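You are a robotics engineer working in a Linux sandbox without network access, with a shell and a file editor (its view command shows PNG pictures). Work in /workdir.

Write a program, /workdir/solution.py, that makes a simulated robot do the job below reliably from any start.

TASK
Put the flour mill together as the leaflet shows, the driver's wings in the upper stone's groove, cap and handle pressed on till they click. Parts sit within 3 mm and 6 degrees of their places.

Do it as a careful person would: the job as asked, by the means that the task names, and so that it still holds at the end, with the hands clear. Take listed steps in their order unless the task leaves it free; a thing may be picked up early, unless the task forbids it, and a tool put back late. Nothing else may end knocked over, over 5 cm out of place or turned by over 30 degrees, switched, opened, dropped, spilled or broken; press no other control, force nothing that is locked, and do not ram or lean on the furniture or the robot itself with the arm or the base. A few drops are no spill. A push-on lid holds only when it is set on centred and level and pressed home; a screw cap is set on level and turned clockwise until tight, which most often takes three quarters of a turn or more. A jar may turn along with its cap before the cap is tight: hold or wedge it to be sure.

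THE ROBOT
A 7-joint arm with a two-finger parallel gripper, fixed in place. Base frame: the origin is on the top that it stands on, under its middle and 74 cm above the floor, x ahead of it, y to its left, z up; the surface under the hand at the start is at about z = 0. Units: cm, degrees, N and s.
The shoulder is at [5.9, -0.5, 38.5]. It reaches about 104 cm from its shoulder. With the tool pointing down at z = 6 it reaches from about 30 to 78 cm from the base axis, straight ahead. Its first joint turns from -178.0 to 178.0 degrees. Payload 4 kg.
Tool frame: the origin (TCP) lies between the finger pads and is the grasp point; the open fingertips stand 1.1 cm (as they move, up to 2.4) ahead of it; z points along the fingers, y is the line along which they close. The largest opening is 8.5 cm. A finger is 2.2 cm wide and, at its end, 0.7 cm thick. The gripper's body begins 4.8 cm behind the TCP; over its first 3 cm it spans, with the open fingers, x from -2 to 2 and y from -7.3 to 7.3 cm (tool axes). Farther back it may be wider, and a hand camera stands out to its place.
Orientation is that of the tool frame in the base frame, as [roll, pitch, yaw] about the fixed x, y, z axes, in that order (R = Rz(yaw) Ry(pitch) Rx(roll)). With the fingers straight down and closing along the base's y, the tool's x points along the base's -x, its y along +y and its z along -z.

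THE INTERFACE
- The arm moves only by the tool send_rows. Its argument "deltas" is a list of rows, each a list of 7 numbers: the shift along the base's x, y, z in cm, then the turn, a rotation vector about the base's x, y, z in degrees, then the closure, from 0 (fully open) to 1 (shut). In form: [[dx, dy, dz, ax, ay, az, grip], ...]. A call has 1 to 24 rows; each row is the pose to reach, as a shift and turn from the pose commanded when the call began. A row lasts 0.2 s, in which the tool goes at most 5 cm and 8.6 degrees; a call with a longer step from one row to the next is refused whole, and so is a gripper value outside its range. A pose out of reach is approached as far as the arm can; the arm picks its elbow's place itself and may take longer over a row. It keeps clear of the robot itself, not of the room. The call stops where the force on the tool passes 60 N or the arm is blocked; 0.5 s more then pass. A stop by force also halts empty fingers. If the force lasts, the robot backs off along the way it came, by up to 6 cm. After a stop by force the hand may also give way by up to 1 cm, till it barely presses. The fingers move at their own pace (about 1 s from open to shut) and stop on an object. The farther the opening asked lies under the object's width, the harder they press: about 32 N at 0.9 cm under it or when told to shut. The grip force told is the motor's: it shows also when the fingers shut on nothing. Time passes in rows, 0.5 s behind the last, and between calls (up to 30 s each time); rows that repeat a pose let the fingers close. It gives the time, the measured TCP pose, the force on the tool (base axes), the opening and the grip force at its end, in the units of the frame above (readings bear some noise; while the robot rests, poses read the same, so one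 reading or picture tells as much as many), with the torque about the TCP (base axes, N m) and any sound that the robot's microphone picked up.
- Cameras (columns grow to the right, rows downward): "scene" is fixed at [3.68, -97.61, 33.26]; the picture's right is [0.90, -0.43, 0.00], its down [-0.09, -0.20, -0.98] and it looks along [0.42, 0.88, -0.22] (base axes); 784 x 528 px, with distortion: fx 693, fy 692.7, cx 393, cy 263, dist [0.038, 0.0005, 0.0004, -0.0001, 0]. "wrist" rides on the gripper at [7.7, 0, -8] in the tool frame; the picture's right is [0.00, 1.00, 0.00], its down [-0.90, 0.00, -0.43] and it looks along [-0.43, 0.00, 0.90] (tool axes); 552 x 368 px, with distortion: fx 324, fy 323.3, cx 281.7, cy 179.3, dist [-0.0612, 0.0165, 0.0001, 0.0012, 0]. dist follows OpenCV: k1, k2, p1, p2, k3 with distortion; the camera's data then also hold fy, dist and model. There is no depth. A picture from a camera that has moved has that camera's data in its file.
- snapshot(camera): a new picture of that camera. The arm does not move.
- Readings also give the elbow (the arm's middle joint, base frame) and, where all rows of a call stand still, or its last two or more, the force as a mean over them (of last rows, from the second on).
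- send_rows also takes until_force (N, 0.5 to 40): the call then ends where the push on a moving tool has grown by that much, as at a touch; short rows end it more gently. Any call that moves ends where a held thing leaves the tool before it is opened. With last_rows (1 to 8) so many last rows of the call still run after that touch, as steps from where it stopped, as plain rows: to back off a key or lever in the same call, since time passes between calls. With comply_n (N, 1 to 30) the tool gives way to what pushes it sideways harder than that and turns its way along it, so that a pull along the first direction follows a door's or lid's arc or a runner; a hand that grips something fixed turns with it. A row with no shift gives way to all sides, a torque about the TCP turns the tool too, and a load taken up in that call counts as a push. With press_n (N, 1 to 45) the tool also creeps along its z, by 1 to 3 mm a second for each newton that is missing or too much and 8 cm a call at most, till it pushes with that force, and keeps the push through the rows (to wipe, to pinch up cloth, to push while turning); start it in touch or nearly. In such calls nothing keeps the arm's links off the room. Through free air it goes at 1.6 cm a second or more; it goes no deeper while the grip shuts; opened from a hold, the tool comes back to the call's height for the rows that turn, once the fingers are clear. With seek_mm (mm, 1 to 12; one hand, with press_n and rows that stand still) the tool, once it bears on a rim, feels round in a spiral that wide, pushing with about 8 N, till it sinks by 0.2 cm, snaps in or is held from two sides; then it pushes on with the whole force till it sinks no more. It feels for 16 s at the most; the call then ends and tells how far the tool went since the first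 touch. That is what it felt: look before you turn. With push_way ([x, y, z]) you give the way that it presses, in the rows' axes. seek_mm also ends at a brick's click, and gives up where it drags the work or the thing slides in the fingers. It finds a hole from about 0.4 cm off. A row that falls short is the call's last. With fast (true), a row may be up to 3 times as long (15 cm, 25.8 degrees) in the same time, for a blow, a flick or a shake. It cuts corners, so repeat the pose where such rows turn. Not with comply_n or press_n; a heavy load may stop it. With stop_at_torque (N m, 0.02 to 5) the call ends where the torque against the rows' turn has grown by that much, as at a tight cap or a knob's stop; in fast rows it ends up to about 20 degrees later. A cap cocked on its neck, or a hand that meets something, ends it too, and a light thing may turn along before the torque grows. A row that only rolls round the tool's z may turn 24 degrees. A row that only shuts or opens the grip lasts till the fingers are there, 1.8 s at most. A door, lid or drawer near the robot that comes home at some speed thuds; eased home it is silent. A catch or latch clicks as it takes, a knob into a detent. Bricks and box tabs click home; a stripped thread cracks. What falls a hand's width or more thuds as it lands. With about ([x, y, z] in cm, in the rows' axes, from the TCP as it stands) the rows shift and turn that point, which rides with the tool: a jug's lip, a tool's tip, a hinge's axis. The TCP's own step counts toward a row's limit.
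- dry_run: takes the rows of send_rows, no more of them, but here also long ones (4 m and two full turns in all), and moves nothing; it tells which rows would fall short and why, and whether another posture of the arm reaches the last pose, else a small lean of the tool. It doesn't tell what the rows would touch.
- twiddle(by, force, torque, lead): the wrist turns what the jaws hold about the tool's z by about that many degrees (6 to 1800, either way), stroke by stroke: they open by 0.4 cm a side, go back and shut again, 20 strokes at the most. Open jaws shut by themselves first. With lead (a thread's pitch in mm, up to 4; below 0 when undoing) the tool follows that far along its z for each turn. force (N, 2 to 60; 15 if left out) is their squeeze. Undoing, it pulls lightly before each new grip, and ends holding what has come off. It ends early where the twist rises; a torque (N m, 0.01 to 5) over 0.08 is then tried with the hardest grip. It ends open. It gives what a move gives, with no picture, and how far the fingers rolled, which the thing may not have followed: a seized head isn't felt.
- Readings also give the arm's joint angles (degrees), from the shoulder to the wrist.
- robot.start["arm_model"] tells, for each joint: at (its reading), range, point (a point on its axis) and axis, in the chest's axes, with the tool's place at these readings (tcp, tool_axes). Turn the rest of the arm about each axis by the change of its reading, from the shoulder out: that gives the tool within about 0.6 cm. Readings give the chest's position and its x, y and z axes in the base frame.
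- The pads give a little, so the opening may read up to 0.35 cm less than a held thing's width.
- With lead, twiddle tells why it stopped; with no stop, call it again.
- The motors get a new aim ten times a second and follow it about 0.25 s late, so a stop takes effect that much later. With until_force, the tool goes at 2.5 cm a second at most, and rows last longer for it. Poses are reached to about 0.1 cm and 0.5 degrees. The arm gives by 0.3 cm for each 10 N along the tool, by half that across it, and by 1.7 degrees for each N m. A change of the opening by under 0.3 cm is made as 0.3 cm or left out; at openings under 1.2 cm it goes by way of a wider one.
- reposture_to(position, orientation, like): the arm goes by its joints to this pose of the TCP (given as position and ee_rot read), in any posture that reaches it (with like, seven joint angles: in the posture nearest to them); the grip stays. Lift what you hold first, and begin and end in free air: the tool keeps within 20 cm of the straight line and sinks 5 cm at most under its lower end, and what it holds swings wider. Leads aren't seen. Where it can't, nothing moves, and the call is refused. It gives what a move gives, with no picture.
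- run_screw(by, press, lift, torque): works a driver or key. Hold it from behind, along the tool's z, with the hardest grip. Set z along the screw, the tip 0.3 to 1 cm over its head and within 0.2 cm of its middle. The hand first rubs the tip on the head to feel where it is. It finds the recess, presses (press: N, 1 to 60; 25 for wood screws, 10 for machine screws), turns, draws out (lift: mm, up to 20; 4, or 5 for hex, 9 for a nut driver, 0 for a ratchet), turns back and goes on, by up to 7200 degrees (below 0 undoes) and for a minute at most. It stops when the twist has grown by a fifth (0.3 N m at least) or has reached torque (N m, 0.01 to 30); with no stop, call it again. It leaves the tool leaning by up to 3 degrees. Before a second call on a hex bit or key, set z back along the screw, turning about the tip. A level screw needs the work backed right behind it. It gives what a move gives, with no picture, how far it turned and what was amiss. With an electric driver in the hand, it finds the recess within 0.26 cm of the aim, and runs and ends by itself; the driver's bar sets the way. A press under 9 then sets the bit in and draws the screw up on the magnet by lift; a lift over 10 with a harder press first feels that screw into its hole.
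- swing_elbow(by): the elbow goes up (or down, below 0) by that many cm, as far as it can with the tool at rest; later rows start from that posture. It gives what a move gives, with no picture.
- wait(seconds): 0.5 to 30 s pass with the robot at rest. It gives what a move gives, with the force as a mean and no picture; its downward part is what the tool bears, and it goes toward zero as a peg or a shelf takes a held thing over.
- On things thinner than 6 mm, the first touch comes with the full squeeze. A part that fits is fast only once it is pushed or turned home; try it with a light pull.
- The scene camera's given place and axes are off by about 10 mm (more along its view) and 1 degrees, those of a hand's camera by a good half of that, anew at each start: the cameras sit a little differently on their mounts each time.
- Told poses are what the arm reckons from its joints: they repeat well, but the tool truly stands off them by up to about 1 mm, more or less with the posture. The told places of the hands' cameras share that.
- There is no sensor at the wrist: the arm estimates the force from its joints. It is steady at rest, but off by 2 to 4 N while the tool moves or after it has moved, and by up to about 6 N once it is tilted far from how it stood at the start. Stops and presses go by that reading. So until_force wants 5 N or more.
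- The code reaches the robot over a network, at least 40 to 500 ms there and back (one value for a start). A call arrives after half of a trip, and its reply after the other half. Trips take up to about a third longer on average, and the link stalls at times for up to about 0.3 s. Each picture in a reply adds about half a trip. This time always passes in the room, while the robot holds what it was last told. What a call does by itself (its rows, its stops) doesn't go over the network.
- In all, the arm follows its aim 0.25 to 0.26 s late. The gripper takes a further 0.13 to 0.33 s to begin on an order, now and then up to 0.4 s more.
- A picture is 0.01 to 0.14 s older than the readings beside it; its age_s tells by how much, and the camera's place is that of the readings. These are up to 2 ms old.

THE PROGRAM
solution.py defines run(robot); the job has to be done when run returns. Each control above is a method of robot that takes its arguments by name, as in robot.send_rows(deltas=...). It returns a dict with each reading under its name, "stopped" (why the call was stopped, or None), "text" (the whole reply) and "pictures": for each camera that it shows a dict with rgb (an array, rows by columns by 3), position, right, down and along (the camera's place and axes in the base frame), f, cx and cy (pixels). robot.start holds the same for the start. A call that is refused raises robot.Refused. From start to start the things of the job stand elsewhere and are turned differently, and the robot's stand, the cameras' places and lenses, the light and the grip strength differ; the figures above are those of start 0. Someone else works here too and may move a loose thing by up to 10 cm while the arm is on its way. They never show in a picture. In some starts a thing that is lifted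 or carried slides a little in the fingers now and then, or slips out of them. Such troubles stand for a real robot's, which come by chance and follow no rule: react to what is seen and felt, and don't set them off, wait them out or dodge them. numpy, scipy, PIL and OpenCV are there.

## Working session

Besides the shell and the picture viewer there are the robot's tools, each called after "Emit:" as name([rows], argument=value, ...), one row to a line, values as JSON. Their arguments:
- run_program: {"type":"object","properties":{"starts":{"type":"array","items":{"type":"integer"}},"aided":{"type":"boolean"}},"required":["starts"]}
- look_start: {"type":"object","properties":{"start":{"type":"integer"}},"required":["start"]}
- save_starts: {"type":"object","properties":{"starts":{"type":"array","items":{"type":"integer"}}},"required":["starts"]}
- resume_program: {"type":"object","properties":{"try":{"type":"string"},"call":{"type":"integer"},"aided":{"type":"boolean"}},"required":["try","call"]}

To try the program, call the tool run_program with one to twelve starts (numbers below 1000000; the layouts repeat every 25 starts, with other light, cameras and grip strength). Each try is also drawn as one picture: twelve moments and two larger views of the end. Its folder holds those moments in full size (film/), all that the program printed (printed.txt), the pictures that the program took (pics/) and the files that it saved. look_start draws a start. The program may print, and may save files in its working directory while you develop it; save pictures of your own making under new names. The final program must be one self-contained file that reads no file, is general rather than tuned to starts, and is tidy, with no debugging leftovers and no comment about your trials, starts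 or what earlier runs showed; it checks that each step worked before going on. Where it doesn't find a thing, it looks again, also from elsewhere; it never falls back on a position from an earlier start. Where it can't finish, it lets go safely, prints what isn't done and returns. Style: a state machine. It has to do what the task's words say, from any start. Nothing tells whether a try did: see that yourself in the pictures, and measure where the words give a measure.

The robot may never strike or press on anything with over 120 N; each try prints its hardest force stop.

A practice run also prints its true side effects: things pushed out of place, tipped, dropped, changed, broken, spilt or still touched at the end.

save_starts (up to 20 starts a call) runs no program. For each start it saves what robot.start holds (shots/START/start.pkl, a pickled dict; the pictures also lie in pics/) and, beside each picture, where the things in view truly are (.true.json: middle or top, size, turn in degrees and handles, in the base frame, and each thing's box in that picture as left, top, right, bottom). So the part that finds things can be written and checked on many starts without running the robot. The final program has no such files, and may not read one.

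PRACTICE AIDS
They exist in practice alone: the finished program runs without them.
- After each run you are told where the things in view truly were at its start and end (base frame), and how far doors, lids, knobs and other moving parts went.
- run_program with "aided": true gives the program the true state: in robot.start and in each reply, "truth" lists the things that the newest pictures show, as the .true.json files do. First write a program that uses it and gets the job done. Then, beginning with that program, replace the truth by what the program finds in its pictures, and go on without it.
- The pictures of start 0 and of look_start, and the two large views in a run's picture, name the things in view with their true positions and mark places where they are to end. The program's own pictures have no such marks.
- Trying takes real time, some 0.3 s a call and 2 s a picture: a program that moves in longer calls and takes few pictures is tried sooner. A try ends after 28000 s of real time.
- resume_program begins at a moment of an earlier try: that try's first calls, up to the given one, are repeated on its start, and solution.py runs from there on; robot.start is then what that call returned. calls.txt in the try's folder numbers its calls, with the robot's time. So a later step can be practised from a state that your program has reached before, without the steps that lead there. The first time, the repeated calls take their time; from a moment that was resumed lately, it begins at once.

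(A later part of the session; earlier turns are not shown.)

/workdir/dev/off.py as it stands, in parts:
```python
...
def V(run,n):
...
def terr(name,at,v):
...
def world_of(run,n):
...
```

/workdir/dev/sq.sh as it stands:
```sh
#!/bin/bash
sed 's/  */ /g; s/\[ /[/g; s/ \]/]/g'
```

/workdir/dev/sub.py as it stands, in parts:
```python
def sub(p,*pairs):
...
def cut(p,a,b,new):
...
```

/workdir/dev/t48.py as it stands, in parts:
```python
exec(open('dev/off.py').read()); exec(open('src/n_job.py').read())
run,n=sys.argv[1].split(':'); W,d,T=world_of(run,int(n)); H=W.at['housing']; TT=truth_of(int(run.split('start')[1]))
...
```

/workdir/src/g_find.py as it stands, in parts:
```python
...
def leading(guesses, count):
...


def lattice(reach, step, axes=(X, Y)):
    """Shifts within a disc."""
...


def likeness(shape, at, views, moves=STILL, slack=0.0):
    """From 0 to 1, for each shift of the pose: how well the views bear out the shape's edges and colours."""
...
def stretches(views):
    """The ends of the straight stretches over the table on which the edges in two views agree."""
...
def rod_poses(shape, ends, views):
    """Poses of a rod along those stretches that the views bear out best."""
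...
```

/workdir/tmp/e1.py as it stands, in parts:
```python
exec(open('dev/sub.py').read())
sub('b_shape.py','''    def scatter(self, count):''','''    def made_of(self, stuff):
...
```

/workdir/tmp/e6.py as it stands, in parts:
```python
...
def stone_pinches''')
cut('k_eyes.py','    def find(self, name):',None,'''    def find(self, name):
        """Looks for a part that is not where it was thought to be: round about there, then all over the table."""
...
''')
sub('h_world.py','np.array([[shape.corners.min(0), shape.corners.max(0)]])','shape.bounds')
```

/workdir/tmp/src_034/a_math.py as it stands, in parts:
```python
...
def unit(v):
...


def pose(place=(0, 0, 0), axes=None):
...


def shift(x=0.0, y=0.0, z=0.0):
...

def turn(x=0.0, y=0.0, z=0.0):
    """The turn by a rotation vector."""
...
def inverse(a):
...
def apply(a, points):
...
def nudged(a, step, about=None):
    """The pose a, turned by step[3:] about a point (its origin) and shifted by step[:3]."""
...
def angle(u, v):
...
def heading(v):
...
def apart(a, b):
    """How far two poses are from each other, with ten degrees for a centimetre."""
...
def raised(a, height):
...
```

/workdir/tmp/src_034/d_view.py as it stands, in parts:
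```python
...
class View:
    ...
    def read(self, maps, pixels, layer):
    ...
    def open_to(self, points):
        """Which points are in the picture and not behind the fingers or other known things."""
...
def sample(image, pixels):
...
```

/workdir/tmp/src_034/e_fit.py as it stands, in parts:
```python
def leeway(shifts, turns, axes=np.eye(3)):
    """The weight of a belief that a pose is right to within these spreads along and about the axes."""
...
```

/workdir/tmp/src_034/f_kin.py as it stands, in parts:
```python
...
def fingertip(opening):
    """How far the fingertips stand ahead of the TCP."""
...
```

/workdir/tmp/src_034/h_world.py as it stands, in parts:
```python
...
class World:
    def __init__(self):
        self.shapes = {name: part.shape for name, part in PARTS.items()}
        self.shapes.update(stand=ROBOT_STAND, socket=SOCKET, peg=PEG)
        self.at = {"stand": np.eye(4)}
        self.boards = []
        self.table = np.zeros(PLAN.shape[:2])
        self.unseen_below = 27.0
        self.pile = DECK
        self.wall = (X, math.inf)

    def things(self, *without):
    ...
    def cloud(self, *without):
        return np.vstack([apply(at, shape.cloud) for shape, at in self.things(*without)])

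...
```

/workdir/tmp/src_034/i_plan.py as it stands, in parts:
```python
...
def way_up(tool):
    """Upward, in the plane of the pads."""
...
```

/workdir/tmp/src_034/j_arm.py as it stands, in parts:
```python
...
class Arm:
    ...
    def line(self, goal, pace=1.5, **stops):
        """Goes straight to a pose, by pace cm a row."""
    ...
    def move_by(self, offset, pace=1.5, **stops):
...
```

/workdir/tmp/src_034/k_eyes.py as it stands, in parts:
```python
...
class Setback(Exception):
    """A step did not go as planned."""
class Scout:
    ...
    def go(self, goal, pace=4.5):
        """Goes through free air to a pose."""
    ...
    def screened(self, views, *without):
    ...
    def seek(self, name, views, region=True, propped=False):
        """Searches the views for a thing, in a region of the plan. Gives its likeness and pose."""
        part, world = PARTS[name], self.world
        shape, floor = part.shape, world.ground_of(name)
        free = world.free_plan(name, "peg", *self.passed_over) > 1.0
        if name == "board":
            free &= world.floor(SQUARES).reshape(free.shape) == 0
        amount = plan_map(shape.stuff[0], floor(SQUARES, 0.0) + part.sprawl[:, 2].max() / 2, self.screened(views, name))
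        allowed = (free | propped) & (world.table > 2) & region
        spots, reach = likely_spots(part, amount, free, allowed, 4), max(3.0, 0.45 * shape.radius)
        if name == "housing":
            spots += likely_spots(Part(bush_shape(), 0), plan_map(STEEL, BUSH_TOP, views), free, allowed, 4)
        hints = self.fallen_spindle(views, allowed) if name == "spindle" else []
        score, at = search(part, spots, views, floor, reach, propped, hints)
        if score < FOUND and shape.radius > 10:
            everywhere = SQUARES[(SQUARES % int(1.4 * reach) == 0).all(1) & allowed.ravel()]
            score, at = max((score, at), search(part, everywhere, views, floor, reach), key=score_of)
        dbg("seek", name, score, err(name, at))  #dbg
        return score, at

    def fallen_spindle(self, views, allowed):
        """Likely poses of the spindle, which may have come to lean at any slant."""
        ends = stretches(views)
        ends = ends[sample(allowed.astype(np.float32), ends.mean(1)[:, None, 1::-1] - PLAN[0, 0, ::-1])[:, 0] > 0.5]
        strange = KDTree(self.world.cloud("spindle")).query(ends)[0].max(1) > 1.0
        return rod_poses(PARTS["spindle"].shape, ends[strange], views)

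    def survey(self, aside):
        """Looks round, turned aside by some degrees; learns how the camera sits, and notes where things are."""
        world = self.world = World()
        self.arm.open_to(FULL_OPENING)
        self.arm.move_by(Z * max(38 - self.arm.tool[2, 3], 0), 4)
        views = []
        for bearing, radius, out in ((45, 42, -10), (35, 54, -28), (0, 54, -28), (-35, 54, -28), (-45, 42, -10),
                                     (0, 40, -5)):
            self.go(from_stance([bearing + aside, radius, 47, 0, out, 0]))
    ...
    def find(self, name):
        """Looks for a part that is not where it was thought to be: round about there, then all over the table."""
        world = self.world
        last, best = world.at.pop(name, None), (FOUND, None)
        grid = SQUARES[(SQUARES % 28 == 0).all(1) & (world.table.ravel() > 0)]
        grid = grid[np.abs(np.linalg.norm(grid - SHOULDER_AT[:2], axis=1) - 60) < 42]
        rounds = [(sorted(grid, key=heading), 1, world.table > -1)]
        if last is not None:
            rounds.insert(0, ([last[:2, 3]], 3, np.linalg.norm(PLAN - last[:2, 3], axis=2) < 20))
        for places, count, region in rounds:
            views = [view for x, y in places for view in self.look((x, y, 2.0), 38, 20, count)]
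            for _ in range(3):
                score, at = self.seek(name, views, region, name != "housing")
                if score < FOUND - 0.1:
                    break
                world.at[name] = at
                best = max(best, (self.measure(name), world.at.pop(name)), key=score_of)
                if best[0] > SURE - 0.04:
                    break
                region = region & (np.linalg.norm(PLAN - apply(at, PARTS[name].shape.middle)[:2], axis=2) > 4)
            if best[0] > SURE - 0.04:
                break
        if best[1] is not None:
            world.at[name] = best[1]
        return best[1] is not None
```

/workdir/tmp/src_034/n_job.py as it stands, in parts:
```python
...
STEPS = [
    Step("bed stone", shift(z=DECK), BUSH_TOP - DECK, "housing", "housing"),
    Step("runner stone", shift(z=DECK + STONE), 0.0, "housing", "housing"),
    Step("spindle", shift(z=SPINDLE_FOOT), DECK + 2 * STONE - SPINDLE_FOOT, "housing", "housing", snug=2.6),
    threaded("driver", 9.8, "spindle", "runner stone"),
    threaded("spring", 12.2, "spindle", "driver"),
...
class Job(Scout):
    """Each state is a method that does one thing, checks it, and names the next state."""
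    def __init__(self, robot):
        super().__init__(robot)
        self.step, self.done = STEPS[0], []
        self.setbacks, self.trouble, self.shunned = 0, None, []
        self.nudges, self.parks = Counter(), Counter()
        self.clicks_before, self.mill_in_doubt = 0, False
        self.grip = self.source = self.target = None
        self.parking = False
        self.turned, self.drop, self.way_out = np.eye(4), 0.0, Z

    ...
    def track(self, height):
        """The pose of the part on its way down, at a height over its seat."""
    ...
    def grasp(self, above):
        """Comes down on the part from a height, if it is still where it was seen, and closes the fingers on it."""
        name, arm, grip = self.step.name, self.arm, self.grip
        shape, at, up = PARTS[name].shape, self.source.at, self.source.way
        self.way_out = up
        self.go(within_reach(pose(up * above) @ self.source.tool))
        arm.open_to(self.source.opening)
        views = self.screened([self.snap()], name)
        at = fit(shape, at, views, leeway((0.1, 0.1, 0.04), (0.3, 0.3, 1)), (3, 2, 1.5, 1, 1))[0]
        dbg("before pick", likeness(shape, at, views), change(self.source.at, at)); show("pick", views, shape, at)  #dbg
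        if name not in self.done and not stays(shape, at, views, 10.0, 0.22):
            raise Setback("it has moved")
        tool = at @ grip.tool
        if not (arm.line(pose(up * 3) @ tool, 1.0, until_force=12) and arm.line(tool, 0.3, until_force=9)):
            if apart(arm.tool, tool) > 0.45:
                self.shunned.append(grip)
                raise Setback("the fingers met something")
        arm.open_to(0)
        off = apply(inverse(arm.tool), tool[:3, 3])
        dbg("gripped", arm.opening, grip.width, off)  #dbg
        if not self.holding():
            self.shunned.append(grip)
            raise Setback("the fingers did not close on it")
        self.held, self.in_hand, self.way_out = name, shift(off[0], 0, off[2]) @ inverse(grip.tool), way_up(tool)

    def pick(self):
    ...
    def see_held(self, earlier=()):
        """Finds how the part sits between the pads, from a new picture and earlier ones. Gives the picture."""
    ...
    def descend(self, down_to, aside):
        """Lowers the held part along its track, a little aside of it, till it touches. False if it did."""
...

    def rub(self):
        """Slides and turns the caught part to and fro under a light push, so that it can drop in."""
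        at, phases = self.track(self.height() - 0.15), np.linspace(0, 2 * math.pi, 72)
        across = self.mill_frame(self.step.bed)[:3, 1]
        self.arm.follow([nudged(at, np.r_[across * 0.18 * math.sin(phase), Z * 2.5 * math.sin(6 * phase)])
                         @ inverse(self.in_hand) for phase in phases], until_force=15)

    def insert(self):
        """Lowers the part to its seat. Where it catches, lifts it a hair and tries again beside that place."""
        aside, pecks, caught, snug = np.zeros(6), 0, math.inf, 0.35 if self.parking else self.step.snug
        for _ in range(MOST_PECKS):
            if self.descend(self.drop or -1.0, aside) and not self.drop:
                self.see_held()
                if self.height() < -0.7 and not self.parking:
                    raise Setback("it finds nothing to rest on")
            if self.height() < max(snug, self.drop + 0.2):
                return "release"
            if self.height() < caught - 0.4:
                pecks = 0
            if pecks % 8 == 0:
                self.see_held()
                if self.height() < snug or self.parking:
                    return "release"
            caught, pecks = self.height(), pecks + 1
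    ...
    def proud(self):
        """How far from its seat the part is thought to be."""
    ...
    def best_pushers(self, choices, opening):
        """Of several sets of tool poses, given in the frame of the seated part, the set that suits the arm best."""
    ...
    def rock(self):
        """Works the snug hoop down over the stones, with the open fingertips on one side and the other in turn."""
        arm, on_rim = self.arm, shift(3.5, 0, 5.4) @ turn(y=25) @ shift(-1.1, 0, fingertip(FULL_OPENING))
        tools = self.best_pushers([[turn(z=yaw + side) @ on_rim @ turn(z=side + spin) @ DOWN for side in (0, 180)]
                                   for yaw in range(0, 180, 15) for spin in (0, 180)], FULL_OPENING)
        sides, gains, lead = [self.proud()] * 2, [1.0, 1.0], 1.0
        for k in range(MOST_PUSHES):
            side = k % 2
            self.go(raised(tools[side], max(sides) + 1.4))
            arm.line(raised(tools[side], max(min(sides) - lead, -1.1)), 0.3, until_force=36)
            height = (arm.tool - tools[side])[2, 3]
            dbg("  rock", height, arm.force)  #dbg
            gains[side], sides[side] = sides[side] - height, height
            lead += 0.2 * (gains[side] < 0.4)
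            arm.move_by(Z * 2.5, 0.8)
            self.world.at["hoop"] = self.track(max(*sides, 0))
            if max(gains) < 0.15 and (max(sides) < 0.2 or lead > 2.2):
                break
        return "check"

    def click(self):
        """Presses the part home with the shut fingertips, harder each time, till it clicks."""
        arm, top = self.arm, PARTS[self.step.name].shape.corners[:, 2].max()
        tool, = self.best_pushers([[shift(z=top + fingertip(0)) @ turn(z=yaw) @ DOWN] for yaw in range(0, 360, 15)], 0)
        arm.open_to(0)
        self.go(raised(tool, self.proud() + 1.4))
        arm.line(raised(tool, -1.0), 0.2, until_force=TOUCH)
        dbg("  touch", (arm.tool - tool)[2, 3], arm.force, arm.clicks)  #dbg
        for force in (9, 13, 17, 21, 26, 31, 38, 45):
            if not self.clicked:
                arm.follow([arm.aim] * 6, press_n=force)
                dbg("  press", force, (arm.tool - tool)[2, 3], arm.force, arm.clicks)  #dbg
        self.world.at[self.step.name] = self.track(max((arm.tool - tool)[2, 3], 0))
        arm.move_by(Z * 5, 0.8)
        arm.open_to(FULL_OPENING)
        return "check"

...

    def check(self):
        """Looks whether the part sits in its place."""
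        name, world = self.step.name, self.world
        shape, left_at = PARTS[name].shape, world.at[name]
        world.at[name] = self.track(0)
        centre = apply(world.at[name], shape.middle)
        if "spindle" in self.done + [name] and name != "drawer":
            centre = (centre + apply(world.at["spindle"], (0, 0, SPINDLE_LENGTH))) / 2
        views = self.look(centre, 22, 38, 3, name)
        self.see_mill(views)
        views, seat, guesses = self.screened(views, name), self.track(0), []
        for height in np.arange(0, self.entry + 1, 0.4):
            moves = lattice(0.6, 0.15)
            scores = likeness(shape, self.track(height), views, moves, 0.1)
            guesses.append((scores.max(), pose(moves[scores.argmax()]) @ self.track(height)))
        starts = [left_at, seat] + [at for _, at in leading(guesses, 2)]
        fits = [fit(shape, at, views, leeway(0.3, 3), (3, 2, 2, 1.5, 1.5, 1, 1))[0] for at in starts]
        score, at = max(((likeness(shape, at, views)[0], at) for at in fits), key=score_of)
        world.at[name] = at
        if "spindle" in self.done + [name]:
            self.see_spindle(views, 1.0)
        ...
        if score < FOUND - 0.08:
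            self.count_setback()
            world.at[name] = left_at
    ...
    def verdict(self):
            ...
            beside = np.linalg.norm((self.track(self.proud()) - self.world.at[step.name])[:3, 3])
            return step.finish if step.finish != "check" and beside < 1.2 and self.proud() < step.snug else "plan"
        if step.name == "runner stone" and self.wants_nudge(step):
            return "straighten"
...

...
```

```bash
cd /workdir && for d in runs/03[136]_*; do echo "$(basename $d): $(grep '^  rock' $d/log.txt | head -26 | awk '{printf "%s ",$2}') | $(awk '/== check hoop/{c=1} c&&/^check/{print $2,$3,$4,$5; c=0}' $d/log.txt | head -3| tr '\n' ' ' | sed 's/at//g')"; done | cut -c1-200
```

```text
031_start0: 3.7 3.37 3.01 2.68 2.33 1.98 1.69 1.31 0.88 0.52 0.17 -0.03 -0.1 -0.13 -0.12  | 0.45 [0.12 0.06]  
031_start1: 2.52 2.22 1.93 1.59 1.25 0.9 0.57 0.24 0.02 -0.13 -0.06 -0.12  | 0.45 [0.12 0.06]  
031_start11: 3.55 3.31 2.98 2.66 2.28 1.99 1.59 1.3 0.97 0.6 0.12 -0.05 -0.06 -0.06 -0.08  | 0.42 [0.05 0.02]  
031_start12: 3.62 3.14 2.39 2.09 1.4 1.13 0.39 0.02 -0.02 -0.32 -0.11 -0.36  | 0.44 [0.23 0.02]  
031_start2: 3.49 3.04 2.54 2.04 1.5 0.92 0.47 0.12 -0.21 -0.09 -0.13 -0.09  | 0.43 [0.14 0.07]  
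031_start3: 1.59 1.13 0.62 0.18 -0.02 -0.08 -0.01 -0.04  | 0.44 [0.03 0.06]  
031_start4: 1.87 1.29 0.7 0.18 -0.1 -0.09 -0.1 -0.1  | 0.42 [0.11 0.07]  
031_start5: 3.62 3.09 2.74 2.37 1.99 1.55 1.22 0.68 0.26 0.04 -0.24 -0.13 -0.19 -0.12  | 0.42 [0.19 0.03]  
031_start6: 3.91 3.59 3.28 2.98 2.57 2.28 1.93 1.65 1.27 0.95 0.59 0.19 0.08 -0.22 -0.09 -0.22 -0.06  | 0.4 [0.16 0.04]  
031_start7:  | 
031_start8: 1.53 1.08 0.64 0.12 -0.13 -0.12 -0.13 -0.12  | 0.46 [0.07 0.09]  
031_start9: 1.6 1.11 0.49 -0.03 -0.12 -0.11 -0.12  | 0.42 [0.06 0.06]  
033_start13: 2.73 2.31 1.86 1.37 0.82 0.35 -0.06 -0.11 -0.11 -0.13  | 0.44 [0.05 0.03]  
033_start14: 3.16 2.77 2.1 1.69 1.06 0.66 0.14 -0.06 -0.1 -0.07 -0.11  | 0.45 [0.11 0.04]  
033_start15: 2.85 2.39 1.93 1.45 0.89 0.45 0.1 -0.18 -0.07 -0.15 -0.07  | 0.42 [0.03 0.06]  
033_start16:  | 
033_start17: 3.43 3.02 2.58 2.19 1.79 1.44 0.95 0.61 0.15 -0.18 -0.08 -0.14 -0.12  | 0.41 [0.15 0.04]  
033_start18: 1.66 1.22 0.81 0.35 -0.0 -0.1 -0.08 -0.09  | 0.45 [0.07 0.06]  
033_start19:  | 
033_start20: 3.39 3.24 2.81 2.55 2.1 1.79 1.34 1.15 0.75 0.47 0.08 -0.13 -0.1 -0.09 -0.11  | 0.4 [0.15 0.03]  
033_start21: 3.46 3.22 2.84 2.54 2.22 1.83 1.41 1.08 0.7 0.42 0.11 -0.18 -0.07 -0.07 -0.08  | 0.44 [0.28 0.02]  
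033_start22: 3.47 2.97 2.62 2.2 1.87 1.47 1.2 0.92 0.53 0.27 -0.01 -0.07 -0.1 -0.13  | 0.35 [0.21 0.18]  
033_start23: 2.48 2.11 1.81 1.48 1.16 0.77 0.4 0.03 -0.07 -0.12 -0.1 -0.12  | 0.48 [0.11 0.07]  
033_start24:  | 
036_start1: 2.94 2.41 1.99 1.47 1.04 0.51 -0.01 -0.09 -0.1 -0.08  | 0.41 [0.11 0.06]  
036_start13: 1.36 0.75 0.15 -0.14 -0.11 -0.11 -0.13  | 0.4 [0.08 0.01]  
036_start16: 1.48 0.94 0.44 -0.02 -0.13 -0.11 -0.12  | 0.43 [0.03 0.05]  
036_start18: 3.54 3.06 2.3 2.81 1.86 0.97 0.52 -0.23 0.94 -0.7 0.99 -0.79 0.18 -0.77 0.0 -0.59 0.28 1.18 0.14 0.3 -0.82 -0.66 -0.87 -0.68 0.25 -0.58  | 0.34 [0.66 1.4 ] 0.41 [0.6 0.95]  0.41 [0.6 0.67
036_start19:  | 
036_start24: 3.22 2.84 2.24 1.79 1.16 0.8 0.18 -0.09 -0.07 -0.06 -0.08  | 0.42 [0.06 0.03]  
036_start32: 3.13 2.74 2.24 1.8 1.3 0.85 0.4 0.0 -0.12 -0.15 -0.09 -0.11  | 0.43 [0.08 0.01]  
036_start39: 1.72 1.39 1.01 0.64 0.2 -0.19 -0.04 -0.1 -0.04  | 0.39 [0.13 0.01]  
036_start44: 1.34 0.68 0.05 -0.11 -0.09 -0.08  | 0.36 [0.06 0.03]  
036_start48: 3.66 3.24 2.77 2.27 1.74 1.24 0.68 0.13 -0.08 -0.12 -0.1 -0.06  | 0.39 [0.14 0.04]  
036_start50: 3.52 3.34 3.01 2.8 2.46 2.22 1.99 1.79 1.49 1.21 0.91 0.6 0.09 -0.04 -0.05 -0.08  | 0.44 [0.17 0.04]  
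036_start58: 3.74 3.31 2.93 2.44 2.09 1.6 1.22 0.84 0.46 -0.04 -0.14 -0.14 -0.12  | 0.43 [0.06 0.04]  
```

```bash
cd /workdir && cat > tmp/e2.py <<'E'
exec(open('dev/sub.py').read())
sub('n_job.py','''        views, seat, guesses = self.screened(views, name), self.track(0), []
        for height in np.arange(0, self.entry + 1, 0.4):
            moves = lattice(0.6, 0.15)
            scores = likeness(shape, self.track(height), views, moves, 0.1)
            guesses.append((scores.max(), pose(moves[scores.argmax()]) @ self.track(height)))
        starts = [left_at, seat] + [at for _, at in leading(guesses, 2)]
        fits = [fit(shape, at, views, leeway(0.3, 3), (3, 2, 2, 1.5, 1.5, 1, 1))[0] for at in starts]
        score, at = max(((likeness(shape, at, views)[0], at) for at in fits), key=score_of)
        world.at[name] = at
''','''        score, at = self.see_placed(self.screened(views, name), left_at)
        world.at[name] = at
''',
'''    def check(self):
''','''    def see_placed(self, views, left_at):
        """The best match for a part that may be home, or stuck on its way there, or cocked: likeness and pose."""
        shape, moves = PARTS[self.step.name].shape, lattice(0.6, 0.15)

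        def best_fit(poses, starts):
            guesses = []
            for at in poses:
                scores = likeness(shape, at, views, moves, 0.1)
                guesses.append((scores.max(), pose(moves[scores.argmax()]) @ at))
            fits = [fit(shape, at, views, leeway(0.3, 3), (3, 2, 2, 1.5, 1.5, 1, 1))[0]
                    for at in starts + [at for _, at in leading(guesses, 3)]]
            return max(((likeness(shape, at, views)[0], at) for at in fits), key=score_of)

        level = best_fit(map(self.track, np.arange(0, self.entry + 1, 0.4)), [left_at, self.track(0)])
        if self.step.finish != "rock" or level[0] > 0.4 and apart(level[1], self.track(0)) < 0.3:
            return level
        cocked = best_fit([nudged(self.track(height), np.r_[0, 0, 0, tip], apply(self.track(0), (0, 0, 3.4)))
                           for tip in lattice(3.2, 1.0) * 6
                           for height in np.arange(np.linalg.norm(tip) / 12, self.step.snug, 0.4)], [])
        return cocked if cocked[0] > level[0] + 0.02 else level

    def check(self):
''',
'''            if max(gains) < 0.15 and (max(sides) < 0.2 or lead > 2.2):
                break
        return "check"
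''','''            if height < -0.5 or max(gains) < 0.15 and (max(sides) < 0.2 or lead > 2.2):
                break
        return "check"

    def level(self):
        """Presses a cocked hoop down at the highest point of its rim, with the shut fingertips."""
        arm, at, seat = self.arm, self.world.at["hoop"], self.track(0)
        high = -(inverse(seat) @ at)[:3, 2]
        rim = max(apply(at, [apply(turn(z=yaw), (5.6, 0, 5.4)) for yaw in range(0, 360, 5)]), key=lambda point: point[2])
        x, y, z = apply(inverse(seat), rim)
        tool, = self.best_pushers([[shift(x, y, 5.4) @ turn(z=heading(high)) @ shift(0.35, 0, fingertip(0)) @ turn(z=side) @ DOWN]
                                   for side in (0, 180)], 0)
        arm.open_to(0)
        self.go(raised(tool, z - 4.0))
        arm.line(raised(tool, max(z - 8.0, -0.5)), 0.2, until_force=36)
        dbg("  level", z - 5.4, (arm.tool - tool)[2, 3], arm.force)  #dbg
        arm.move_by(Z * 6, 0.8)
        arm.open_to(FULL_OPENING)
        return "check"
''',
'''            return step.finish if step.finish != "check" and beside < 1.2 and self.proud() < step.snug else "plan"
''','''            if step.finish == "check" or beside > 1.2 + (step.finish == "rock") or self.proud() > step.snug:
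                return "plan"
            return "level" if step.finish == "rock" and angle(self.world.at["hoop"][:3, 2], Z) > 4 else step.finish
''')
E
python tmp/e2.py && cat src/a_math.py | sed -n 1,105p | grep -A6 "def apart\|def nudged\|def change"; cat > dev/t53.py <<'E'
# see_placed on all hoop checks
exec(open('dev/off.py').read()); exec(open('src/n_job.py').read())
for d in sorted(glob.glob('runs/03[16]_*'))[int(sys.argv[1])::2]:
    L=open(d+'/log.txt').read().split('\n'); run=d[5:]; c=0
    for i,l in enumerate(L):
        if l=='== check hoop' and c<3:
            c+=1; ns=[]
            for j in range(i+1,len(L)):
                if L[j].startswith('check '): break
                if L[j].endswith('snap'): ns.append(int(L[j].split(']')[0].strip(' [')))
            W,dd,T=world_of(run,ns[0]); J=Job.__new__(Job); J.world=W; J.step=STEPS[5]; J.parking=False; J.turned=dd['turned']; J.held=None
            views=J.screened([V(run,k) for k in ns[:3]],'hoop'); t0=time.time()
            sc,at=J.see_placed(views,W.at['hoop']); print(run,ns[-1],round(sc,2),terr('hoop',at,views[-1]),f'{time.time()-t0:.0f}s')
E
(python dev/t53.py 0 > tmp/h1.txt 2>&1 &); python dev/t53.py 1 | dev/sq.sh; sleep 5; cat tmp/h1.txt | dev/sq.sh
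```

```text
def nudged(a, step, about=None):
    """The pose a, turned by step[3:] about a point (its origin) and shifted by step[:3]."""
    about = a[:3, 3] if about is None else np.asarray(about, float)
    return pose(about + step[:3]) @ turn(*step[3:]) @ pose(-about) @ a


def change(a, b):
    """The step that takes the pose a to the pose b."""
    return np.r_[b[:3, 3] - a[:3, 3], rotvec(b @ inverse(a))]


def angle(u, v):
    return math.degrees(math.acos(max(-1.0, min(1.0, np.dot(u, v) / math.sqrt(np.dot(u, u) * np.dot(v, v) + 1e-24)))))
--
def apart(a, b):
    """How far two poses are from each other, with ten degrees for a centimetre."""
    return np.linalg.norm(change(a, b) * (1, 1, 1, 0.1, 0.1, 0.1))


def between(a, b, share):
    return nudged(a, change(a, b) * share)
031_start1 438 0.45 [0.07 -0.13 0.07] y-0.5 tilt 0.1/0 3s
031_start12 452 0.44 [-0.12 -0.01 0.07] y0.4 tilt 0.0/0 14s
031_start3 463 0.45 [0.08 0.02 0.1] y-0.3 tilt 0.1/0 3s
031_start5 418 0.42 [-0.09 0.12 0.04] y-0.2 tilt 0.2/0 3s
031_start9 461 0.42 [0.11 0.05 0.08] y-0.4 tilt 0.3/0 3s
036_start13 414 0.4 [-0.1 0.07 0.03] y0.3 tilt 0.1/0 3s
036_start18 441 0.41 [0.41 0.02 0.26] y0.0 tilt 17.8/19 17s
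036_start18 486 0.5 [0.24 0.05 0.06] y0.2 tilt 12.9/13 13s
036_start18 526 0.49 [0.15 0.07 0.02] y0.1 tilt 12.4/12 13s
036_start24 576 0.42 [0. 0.08 0.03] y-0.1 tilt 0.1/0 3s
036_start39 521 0.39 [-0.04 -0.01 0.03] y-0.1 tilt 0.1/0 13s
036_start48 433 0.39 [0.09 0.05 0.05] y0.4 tilt 0.2/0 13s
036_start58 489 0.44 [-0.03 0.07 0.08] y-0.1 tilt 0.2/0 3s
031_start0 423 0.45 [-0.04 -0.02 0.06] y-0.1 tilt 0.3/0 3s
031_start11 425 0.43 [0.13 0.08 0.03] y0.1 tilt 0.2/0 3s
031_start2 411 0.43 [0.11 -0.01 0.1] y-0.4 tilt 0.2/0 3s
031_start4 506 0.42 [0.07 -0.01 0.09] y-0.3 tilt 0.4/0 3s
031_start6 496 0.4 [0.01 0.1 0.03] y0.5 tilt 0.1/0 3s
031_start8 429 0.46 [0.06 0.06 0.08] y-0.3 tilt 0.2/0 3s
036_start1 412 0.41 [0.02 -0.12 0.09] y-0.4 tilt 0.2/0 3s
036_start16 412 0.43 [-0.05 0.02 0.07] y-0.1 tilt 0.1/0 3s
036_start32 453 0.43 [0.04 0.04 0.05] y-0.5 tilt 0.1/0 3s
036_start44 410 0.36 [0. 0.11 0.03] y-0.4 tilt 0.3/0 16s
036_start50 470 0.44 [0.23 0.02 -0.01] y-0.1 tilt 0.2/0 3s
```

```bash
cd /workdir && cat > tmp/e3.py <<'E'
exec(open('dev/sub.py').read())
cut('n_job.py','    def level(self):','    def click(self):','''    def level(self):
        """Presses a cocked hoop down at the highest point of its rim, with the shut fingertips."""
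        arm, at = self.arm, inverse(self.track(0)) @ self.world.at["hoop"]
        uphill = unit(Z - at[:3, 2] * at[2, 2])
        x, y, z = apply(at, (0, 0, 5.4)) + 5.6 * uphill
        on_rim = shift(x, y, 5.4) @ turn(z=heading(uphill)) @ shift(0.35, 0, fingertip(0))
        tool, = self.best_pushers([[on_rim @ turn(z=side) @ DOWN] for side in (0, 180)], 0)
        arm.open_to(0)
        self.go(raised(tool, z - 4.0))
        arm.line(raised(tool, max(z - 8.0, -0.5)), 0.2, until_force=36)
        dbg("  level", z - 5.4, (arm.tool - tool)[2, 3], arm.force)  #dbg
        arm.move_by(Z * 6, 0.8)
        arm.open_to(FULL_OPENING)
        return "check"

''')
sub('n_job.py','''        self.grip = self.source = self.target = None
''','''        self.grip = self.source = self.target = self.as_gripped = None
''',
'''        self.held, self.in_hand, self.way_out = name, shift(off[0], 0, off[2]) @ inverse(grip.tool), way_up(tool)
''','''        self.held, self.way_out = name, way_up(tool)
        self.in_hand = self.as_gripped = shift(off[0], 0, off[2]) @ inverse(grip.tool)
''',
'''    def rub(self):''','''    def feel_for_seat(self, aside):
        """Lowers the held part till it touches, even if it has not slid in the fingers as it seemed to."""
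        tool = self.arm.tool
        slid = max((tool @ self.as_gripped - tool @ self.in_hand)[:3, 3] @ self.way, 0)
        if self.descend(-1.0 - slid, aside):
            self.see_held()
            if self.height() < -0.7 and not self.parking:
                raise Setback("it finds nothing to rest on")
        elif self.height() < -0.35:
            self.in_hand = inverse(self.arm.tool) @ pose(-self.way * self.height()) @ self.arm.tool @ self.in_hand

    def rub(self):''',
'''            if self.descend(self.drop or -1.0, aside) and not self.drop:
                self.see_held()
                if self.height() < -0.7 and not self.parking:
                    raise Setback("it finds nothing to rest on")
''','''            if self.drop:
                self.descend(self.drop, aside)
            else:
                self.feel_for_seat(aside)
''')
sub('h_world.py','''        self.boards = []
''','''        self.boards = []
        self.keep_out = np.zeros((0, 3))
''','''        return np.vstack([apply(at, shape.cloud) for shape, at in self.things(*without)])''',
'''        return np.vstack([apply(at, shape.cloud) for shape, at in self.things(*without)] + [self.keep_out])''')
sub('k_eyes.py','''        hints = self.fallen_spindle(views, allowed) if''','''        hints = self.spindle_hints(views, allowed) if''',
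'''            rounds.insert(0, ([last[:2, 3]], 3, np.linalg.norm(PLAN - last[:2, 3], axis=2) < 20))
''','''            rounds.insert(0, ([last[:2, 3]], 3, np.linalg.norm(PLAN - last[:2, 3], axis=2) < 20))
            world.keep_out = apply(last, PARTS[name].shape.cloud)
''','''            world.at[name] = best[1]
''','''            world.at[name], world.keep_out = best[1], world.keep_out[:0]
''')
cut('k_eyes.py','    def fallen_spindle(','    def survey(','''    def spindle_hints(self, views, allowed):
        """Likely poses of the spindle, which may stand in its socket or have come to lean at any slant."""
        def is_allowed(points):
            return sample(allowed.astype(np.float32), points[:, None, 1::-1] - PLAN[0, 0, ::-1])[:, 0] > 0.5

        socket, ends = self.world.at.get("socket"), stretches(views)
        hints = [socket @ turn(z=yaw) for yaw in (0, 30, 60) if socket is not None and is_allowed(socket[None, :3, 3])]
        if len(ends):
            known = np.vstack([apply(at, shape.cloud) for shape, at in self.world.things("spindle")])
            strange = is_allowed(ends.mean(1)) & (KDTree(known).query(ends)[0].max(1) > 1.0)
            hints += rod_poses(PARTS["spindle"].shape, ends[strange], views)
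        return hints

''')
E
python tmp/e3.py; dev/lg.sh 036_start32 "== locate bar" | head -90
```

```text
== locate bar
measure crank 0.55 at [37.36 34.41 2.43] yaw 48.2 tilt 0.0 ERR [0.06 0.01 -0.07] y0.2 t0
plan 2.0 [0. 0. 2.95] 1.05 [47.6 42.54 3.93 0. 0. 0.57] 3.64 0.18 [12.77 47.55 19.59 0.02 -0.01 118.24] 4.34 False
before pick [0.01] [0. 0. -0. 0. -0. 0.]
!! setback pick it has moved
== recover crank
== locate crank
measure crank 0.27 at [35.21 34.34 2.49] yaw -37.6 tilt 0.0 ERR [0.71 -5.66 -0.01] y-90.6 t0 ***
seek crank 0.52 at [34.44 40.01 2.49] yaw 53.1 tilt 1.5 ERR [-0.06 0.01 -0.01] y0.1 t2
measure crank 0.55 at [34.49 39.99 2.43] yaw 52.9 tilt 0.0 ERR [-0.01 -0.01 -0.07] y-0.1 t0
plan 2.0 [0. 0. 2.95] 0.27 [54.67 45.09 3.93 0. -0. -1.72] 4.34 0.18 [12.77 47.55 19.59 0.02 -0.01 118.24] 4.34 False
before pick [0.52] [-0.03 0.05 0. 0.01 0.01 0.2]
gripped 2.32 2.34 [0.05 0.06 0.08]
held 0.56 [-0.01 0.01 0.11 -0.06 0.05 -0.27] at [49.52 13.4 24.53] yaw 130.1 tilt 0.2 ERR [-0.08 0.1 0.13] y0.1 t0
held 0.63 [-0. -0. 0. -0.72 -0.03 -0.15] at [49.58 13.4 22.38] yaw 129.9 tilt 0.8 ERR [-0.02 0.1 0.08] y-0.1 t-0
guide [0.] [0. 0. 0. -0. 0. 0.] at [52.33 10.42 11.75] yaw -139.8 tilt 1.3 ERR [0.03 0.02 -0.05] y0.2 t0
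== insert crank
 descend False 0.08 [0. 0. 0. 0. 0. 0.] [-0.7 -0.1 0.2] 0
mill [0.44] at [53.36 11.35 3.54] yaw 131.0 tilt 0.0 ERR [0.06 0.05 0.04] y-0.0 t0
spindle [-0.05 -0.07 3.92 0.13 0.31 89.24] at [52.47 10.55 11.75] yaw -139.8 tilt 0.3 ERR [0.07 0.05 -0.05] y0.2 t0
check 0.47 [0.17 0.07] at [49.86 13.64 18.11] yaw 130.5 tilt 0.8 ERR [0.06 0.04 0.01] y0.5 t1
== locate crank
measure cap 0.75 at [38.99 30.12 1.94] yaw -0.4 tilt 0.0 ERR [-0.01 0.02 -0.06] y0.0 t0
plan 2.0 [-0.3 0. 3.13] 0.17 [42.78 44.74 4.07 -9.74 2.28 76.85] 4.18 0.06 [13.08 47.75 21.37 -8.45 5.3 57.91] 4.18 False
before pick [0.65] [-0.02 -0.05 -0.01 -0.02 -0. 0.01]
gripped 2.21 2.18 [0.03 0.08 -0.03]
held 0.54 [-0.01 -0.03 0.03 -0.28 0.05 0.] at [52.41 10.54 24.] yaw -109.8 tilt 0.2 ERR [0.01 0.04 -0.] y0.0 t0
held 0.62 [0. 0. -0. -0.1 0.06 0.02] at [52.49 10.58 21.91] yaw -109.8 tilt 0.3 ERR [-0.01 0.08 -0.09] y0.0 t0
guide [0.15] [0.01 -0.02 0. 0.06 0.05 0.] at [52.47 10.54 11.75] yaw -139.8 tilt 0.2 ERR [0.07 0.04 -0.05] y0.2 t0
== insert cap
 descend False 0.18 [0. 0. 0. 0. 0. 0.] [-0.8 -0.9 0.9] 0
== click cap
 touch 0.17 [0.4 0.6 1.2] 0
 press 9 0.18 [-0.7 1. 9.1] 0
 press 13 0.17 [-0.8 0.4 12.7] 0
 press 17 0.14 [-0.5 0.9 16.1] 0
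 press 21 0.13 [-1.5 1. 19.6] 0
 press 26 0.02 [-3.1 0.4 26.7] 1
mill [0.39] at [53.31 11.35 3.54] yaw 131.0 tilt 0.0 ERR [0.01 0.05 0.04] y0.0 t0
spindle [-0.05 -0.07 3.92 0.06 0.25 89.25] at [52.42 10.54 11.76] yaw -139.7 tilt 0.2 ERR [0.02 0.04 -0.04] y0.3 t-1
check 0.62 [0.18 0.06] at [52.53 10.55 19.28] yaw -109.6 tilt 1.2 ERR [0.03 0.05 -0.02] y0.0 t0
== locate cap
measure handle 0.61 at [44.76 46.07 1.17] yaw -11.4 tilt 84.7 ERR [0.06 0.07 -0.03] y0.0 t-0
plan 3.2 [1.91 0. 4.39] 1.4 [48.69 58.74 3.22 16.77 -7.31 28.51] 4.6 3.06 [24.58 44.66 21.84 -68.04 16.37 76.46] 4.6 False
before pick [0.59] [-0.03 0.02 0.01 -0.01 0. -0.27]
gripped 2.59 2.6 [0.09 0.02 -0.02]
held 0.38 [0.01 0.01 0.11 0.35 -0.37 -0.02] at [47.17 16.69 25.26] yaw 100.7 tilt 0.5 ERR [0.07 -0.01 0.06] y0.0 t-1
held 0.43 [-0. 0.01 -0. 0.4 0.02 -0.06] at [47.12 16.72 23.15] yaw 100.6 tilt 0.4 ERR [0.02 0.02 0.05] y0.0 t0
guide [0.43] [0.07 -0.03 0.01 -0. -0. -0.24] at [49.88 13.61 18.11] yaw 130.3 tilt 0.8 ERR [-0.02 0.01 0.01] y0.3 t1
== insert handle
 descend False 0.14 [0. 0. 0. 0. 0. 0.] [-2.8 -1.7 1.2] 1
== click handle
 touch 0.15 [-1.4 -0.7 1.] 1
 press 9 -0.01 [-2.2 -0.4 8.1] 1
 press 13 -0.09 [-2.9 0.3 12.5] 1
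 press 17 -0.12 [-3.5 1.2 16.4] 1
 press 21 -0.2 [-4.5 1.6 20.2] 2
mill [0.47] at [53.39 11.32 3.54] yaw 131.1 tilt 0.0 ERR [0.09 0.02 0.04] y0.1 t0
spindle [-0.05 -0.07 3.92 0.06 0.25 89.25] at [52.5 10.51 11.76] yaw -139.7 tilt 0.2 ERR [0.1 0.11 -0.04] y1.3 t-1
check 0.63 [0.3 0.11] at [47.34 16.73 19.84] yaw 99.9 tilt 0.3 ERR [0.04 0.03 0.04] y0.0 t0
== locate handle
seek drawer 0.25 at [57.83 18.88 9.33] yaw -79.9 tilt 86.1 ERR [-4.77 21.98 6.43] y66.1 t86 ***
!! setback locate it is not to be seen
== recover drawer
== locate drawer
seek drawer 0.29 at [56.93 18.15 9.47] yaw 95.2 tilt 92.8 ERR [-5.67 21.25 6.57] y-118.8 t93 ***
measure drawer 0.17 at [56.7 16.42 9.43] yaw 9.0 tilt 93.8 ERR [-5.9 19.52 6.53] y155.0 t94 ***
seek drawer 0.27 at [58.29 16.55 9.77] yaw -69.7 tilt 92.8 ERR [-4.31 19.65 6.87] y76.3 t93 ***
measure drawer 0.19 at [57.95 14.49 9.71] yaw 138.6 tilt 90.7 ERR [-4.65 17.59 6.81] y-75.4 t91 ***
seek drawer 0.34 at [62.65 -3.04 2.94] yaw -145.6 tilt 2.0 ERR [0.05 0.06 0.04] y0.4 t2
measure drawer 0.39 at [62.66 -3.07 2.83] yaw -145.9 tilt 0.0 ERR [0.06 0.03 -0.07] y0.1 t0
plan 0.2 [0. 1.45 2.58] 0.0 [-2.04 55.96 3.57 -0. -0. -53.86] 7.6 0.0 [-9.43 62.85 3.58 0. 0. 99.43] 7.6 True
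before pick [0.34] [0.03 -0. 0. -0.03 0.03 0.02]
gripped 5.6 5.6 [0.01 -0.04 0.03]
held 0.4 [0.01 0.04 -0.07 -3.1 0.12 0.33] at [67.91 -8.91 6.] yaw 0.2 tilt 3.1 ERR [0.01 0.09 -0.] y0.2 t0
held 0.45 [0. -0. -0. -0.1 -0.02 0.01] at [68. -8.99 4.13] yaw 0.3 tilt 0.2 ERR [0. 0.11 0.03] y0.3 t0
== insert drawer
 descend False 0.05 [0. 0. 0. 0. 0. 0.] [-0.7 0.1 0.4] 2
== locate drawer
measure drawer 0.39 at [68.06 -9.01 2.81] yaw -0.2 tilt 0.0 ERR [0.06 -0.01 -0.09] y0.8 t0
plan 3.1 [0. -0.28 2.34] 0.02 [-10.98 63.21 3.31 0. -0. -79.19] 8.52 0.0 [18.58 59.08 3.08 0.02 -0.01 22.5] 8.52 False
before pick [0.34] [-0.02 0.02 -0. 0.21 0.02 0.03]
gripped 6.59 6.6 [0.01 -0.1 0.01]
held 0.43 [0.01 -0.01 0.06 -0.2 0.15 -0.43] at [64.38 20.96 4.91] yaw 130.6 tilt 0.5 ERR [0.08 0.06 0.01] y0.6 t0
held 0.51 [0. 0. 0. -0.03 0.05 -0.] at [64.43 20.96 2.8] yaw 131.1 tilt 0.2 ERR [0.03 0.06 0.] y0.1 t0
guide [0.08] [-0.11 -0.09 0.01 0. -0.01 -0.04] at [53.28 11.22 3.55] yaw 131.0 tilt 0.0 ERR [-0.02 -0.08 0.05] y0.0 t0
== insert drawer
 descend True 2.82 [0. 0. 0. 0. 0. 0.] [-1.5 1.2 -0.3] 2
== shut drawer
 touch -0.07 [0.2 1.5 -0.2] 2
```

```bash
cd /workdir && ls && wc -l src/*.py && cat dev/build.sh dev/final.sh
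```

```text
dev
pics
runs
shots
solution.py
src
start0
tmp
   105 src/a_math.py
    93 src/b_shape.py
   191 src/c_parts.py
   232 src/d_view.py
    60 src/e_fit.py
   126 src/f_kin.py
   272 src/g_find.py
    73 src/h_world.py
   231 src/i_plan.py
    98 src/j_arm.py
   265 src/k_eyes.py
   632 src/n_job.py
  2378 total
#!/bin/bash
# usage: build.sh LIMIT [RESUME-tuple] [extra file]
cd /workdir
{ cat src/[a-z]_*.py dev/rec.py; echo "LIMIT=${1:-99}"; echo "RESUME=${2:-None}"; [ -n "$3" ] && cat "$3"; } > solution.py
python dev/lint.py solution.py
#!/bin/bash
# builds the self-contained program into $1 (default solution.py)
cd /workdir; out=${1:-solution.py}
cat src/[a-z]_*.py | grep -v '#dbg$' > $out
python dev/lint.py $out x; grep -n 'dbg\|show(' $out; wc -l $out
```

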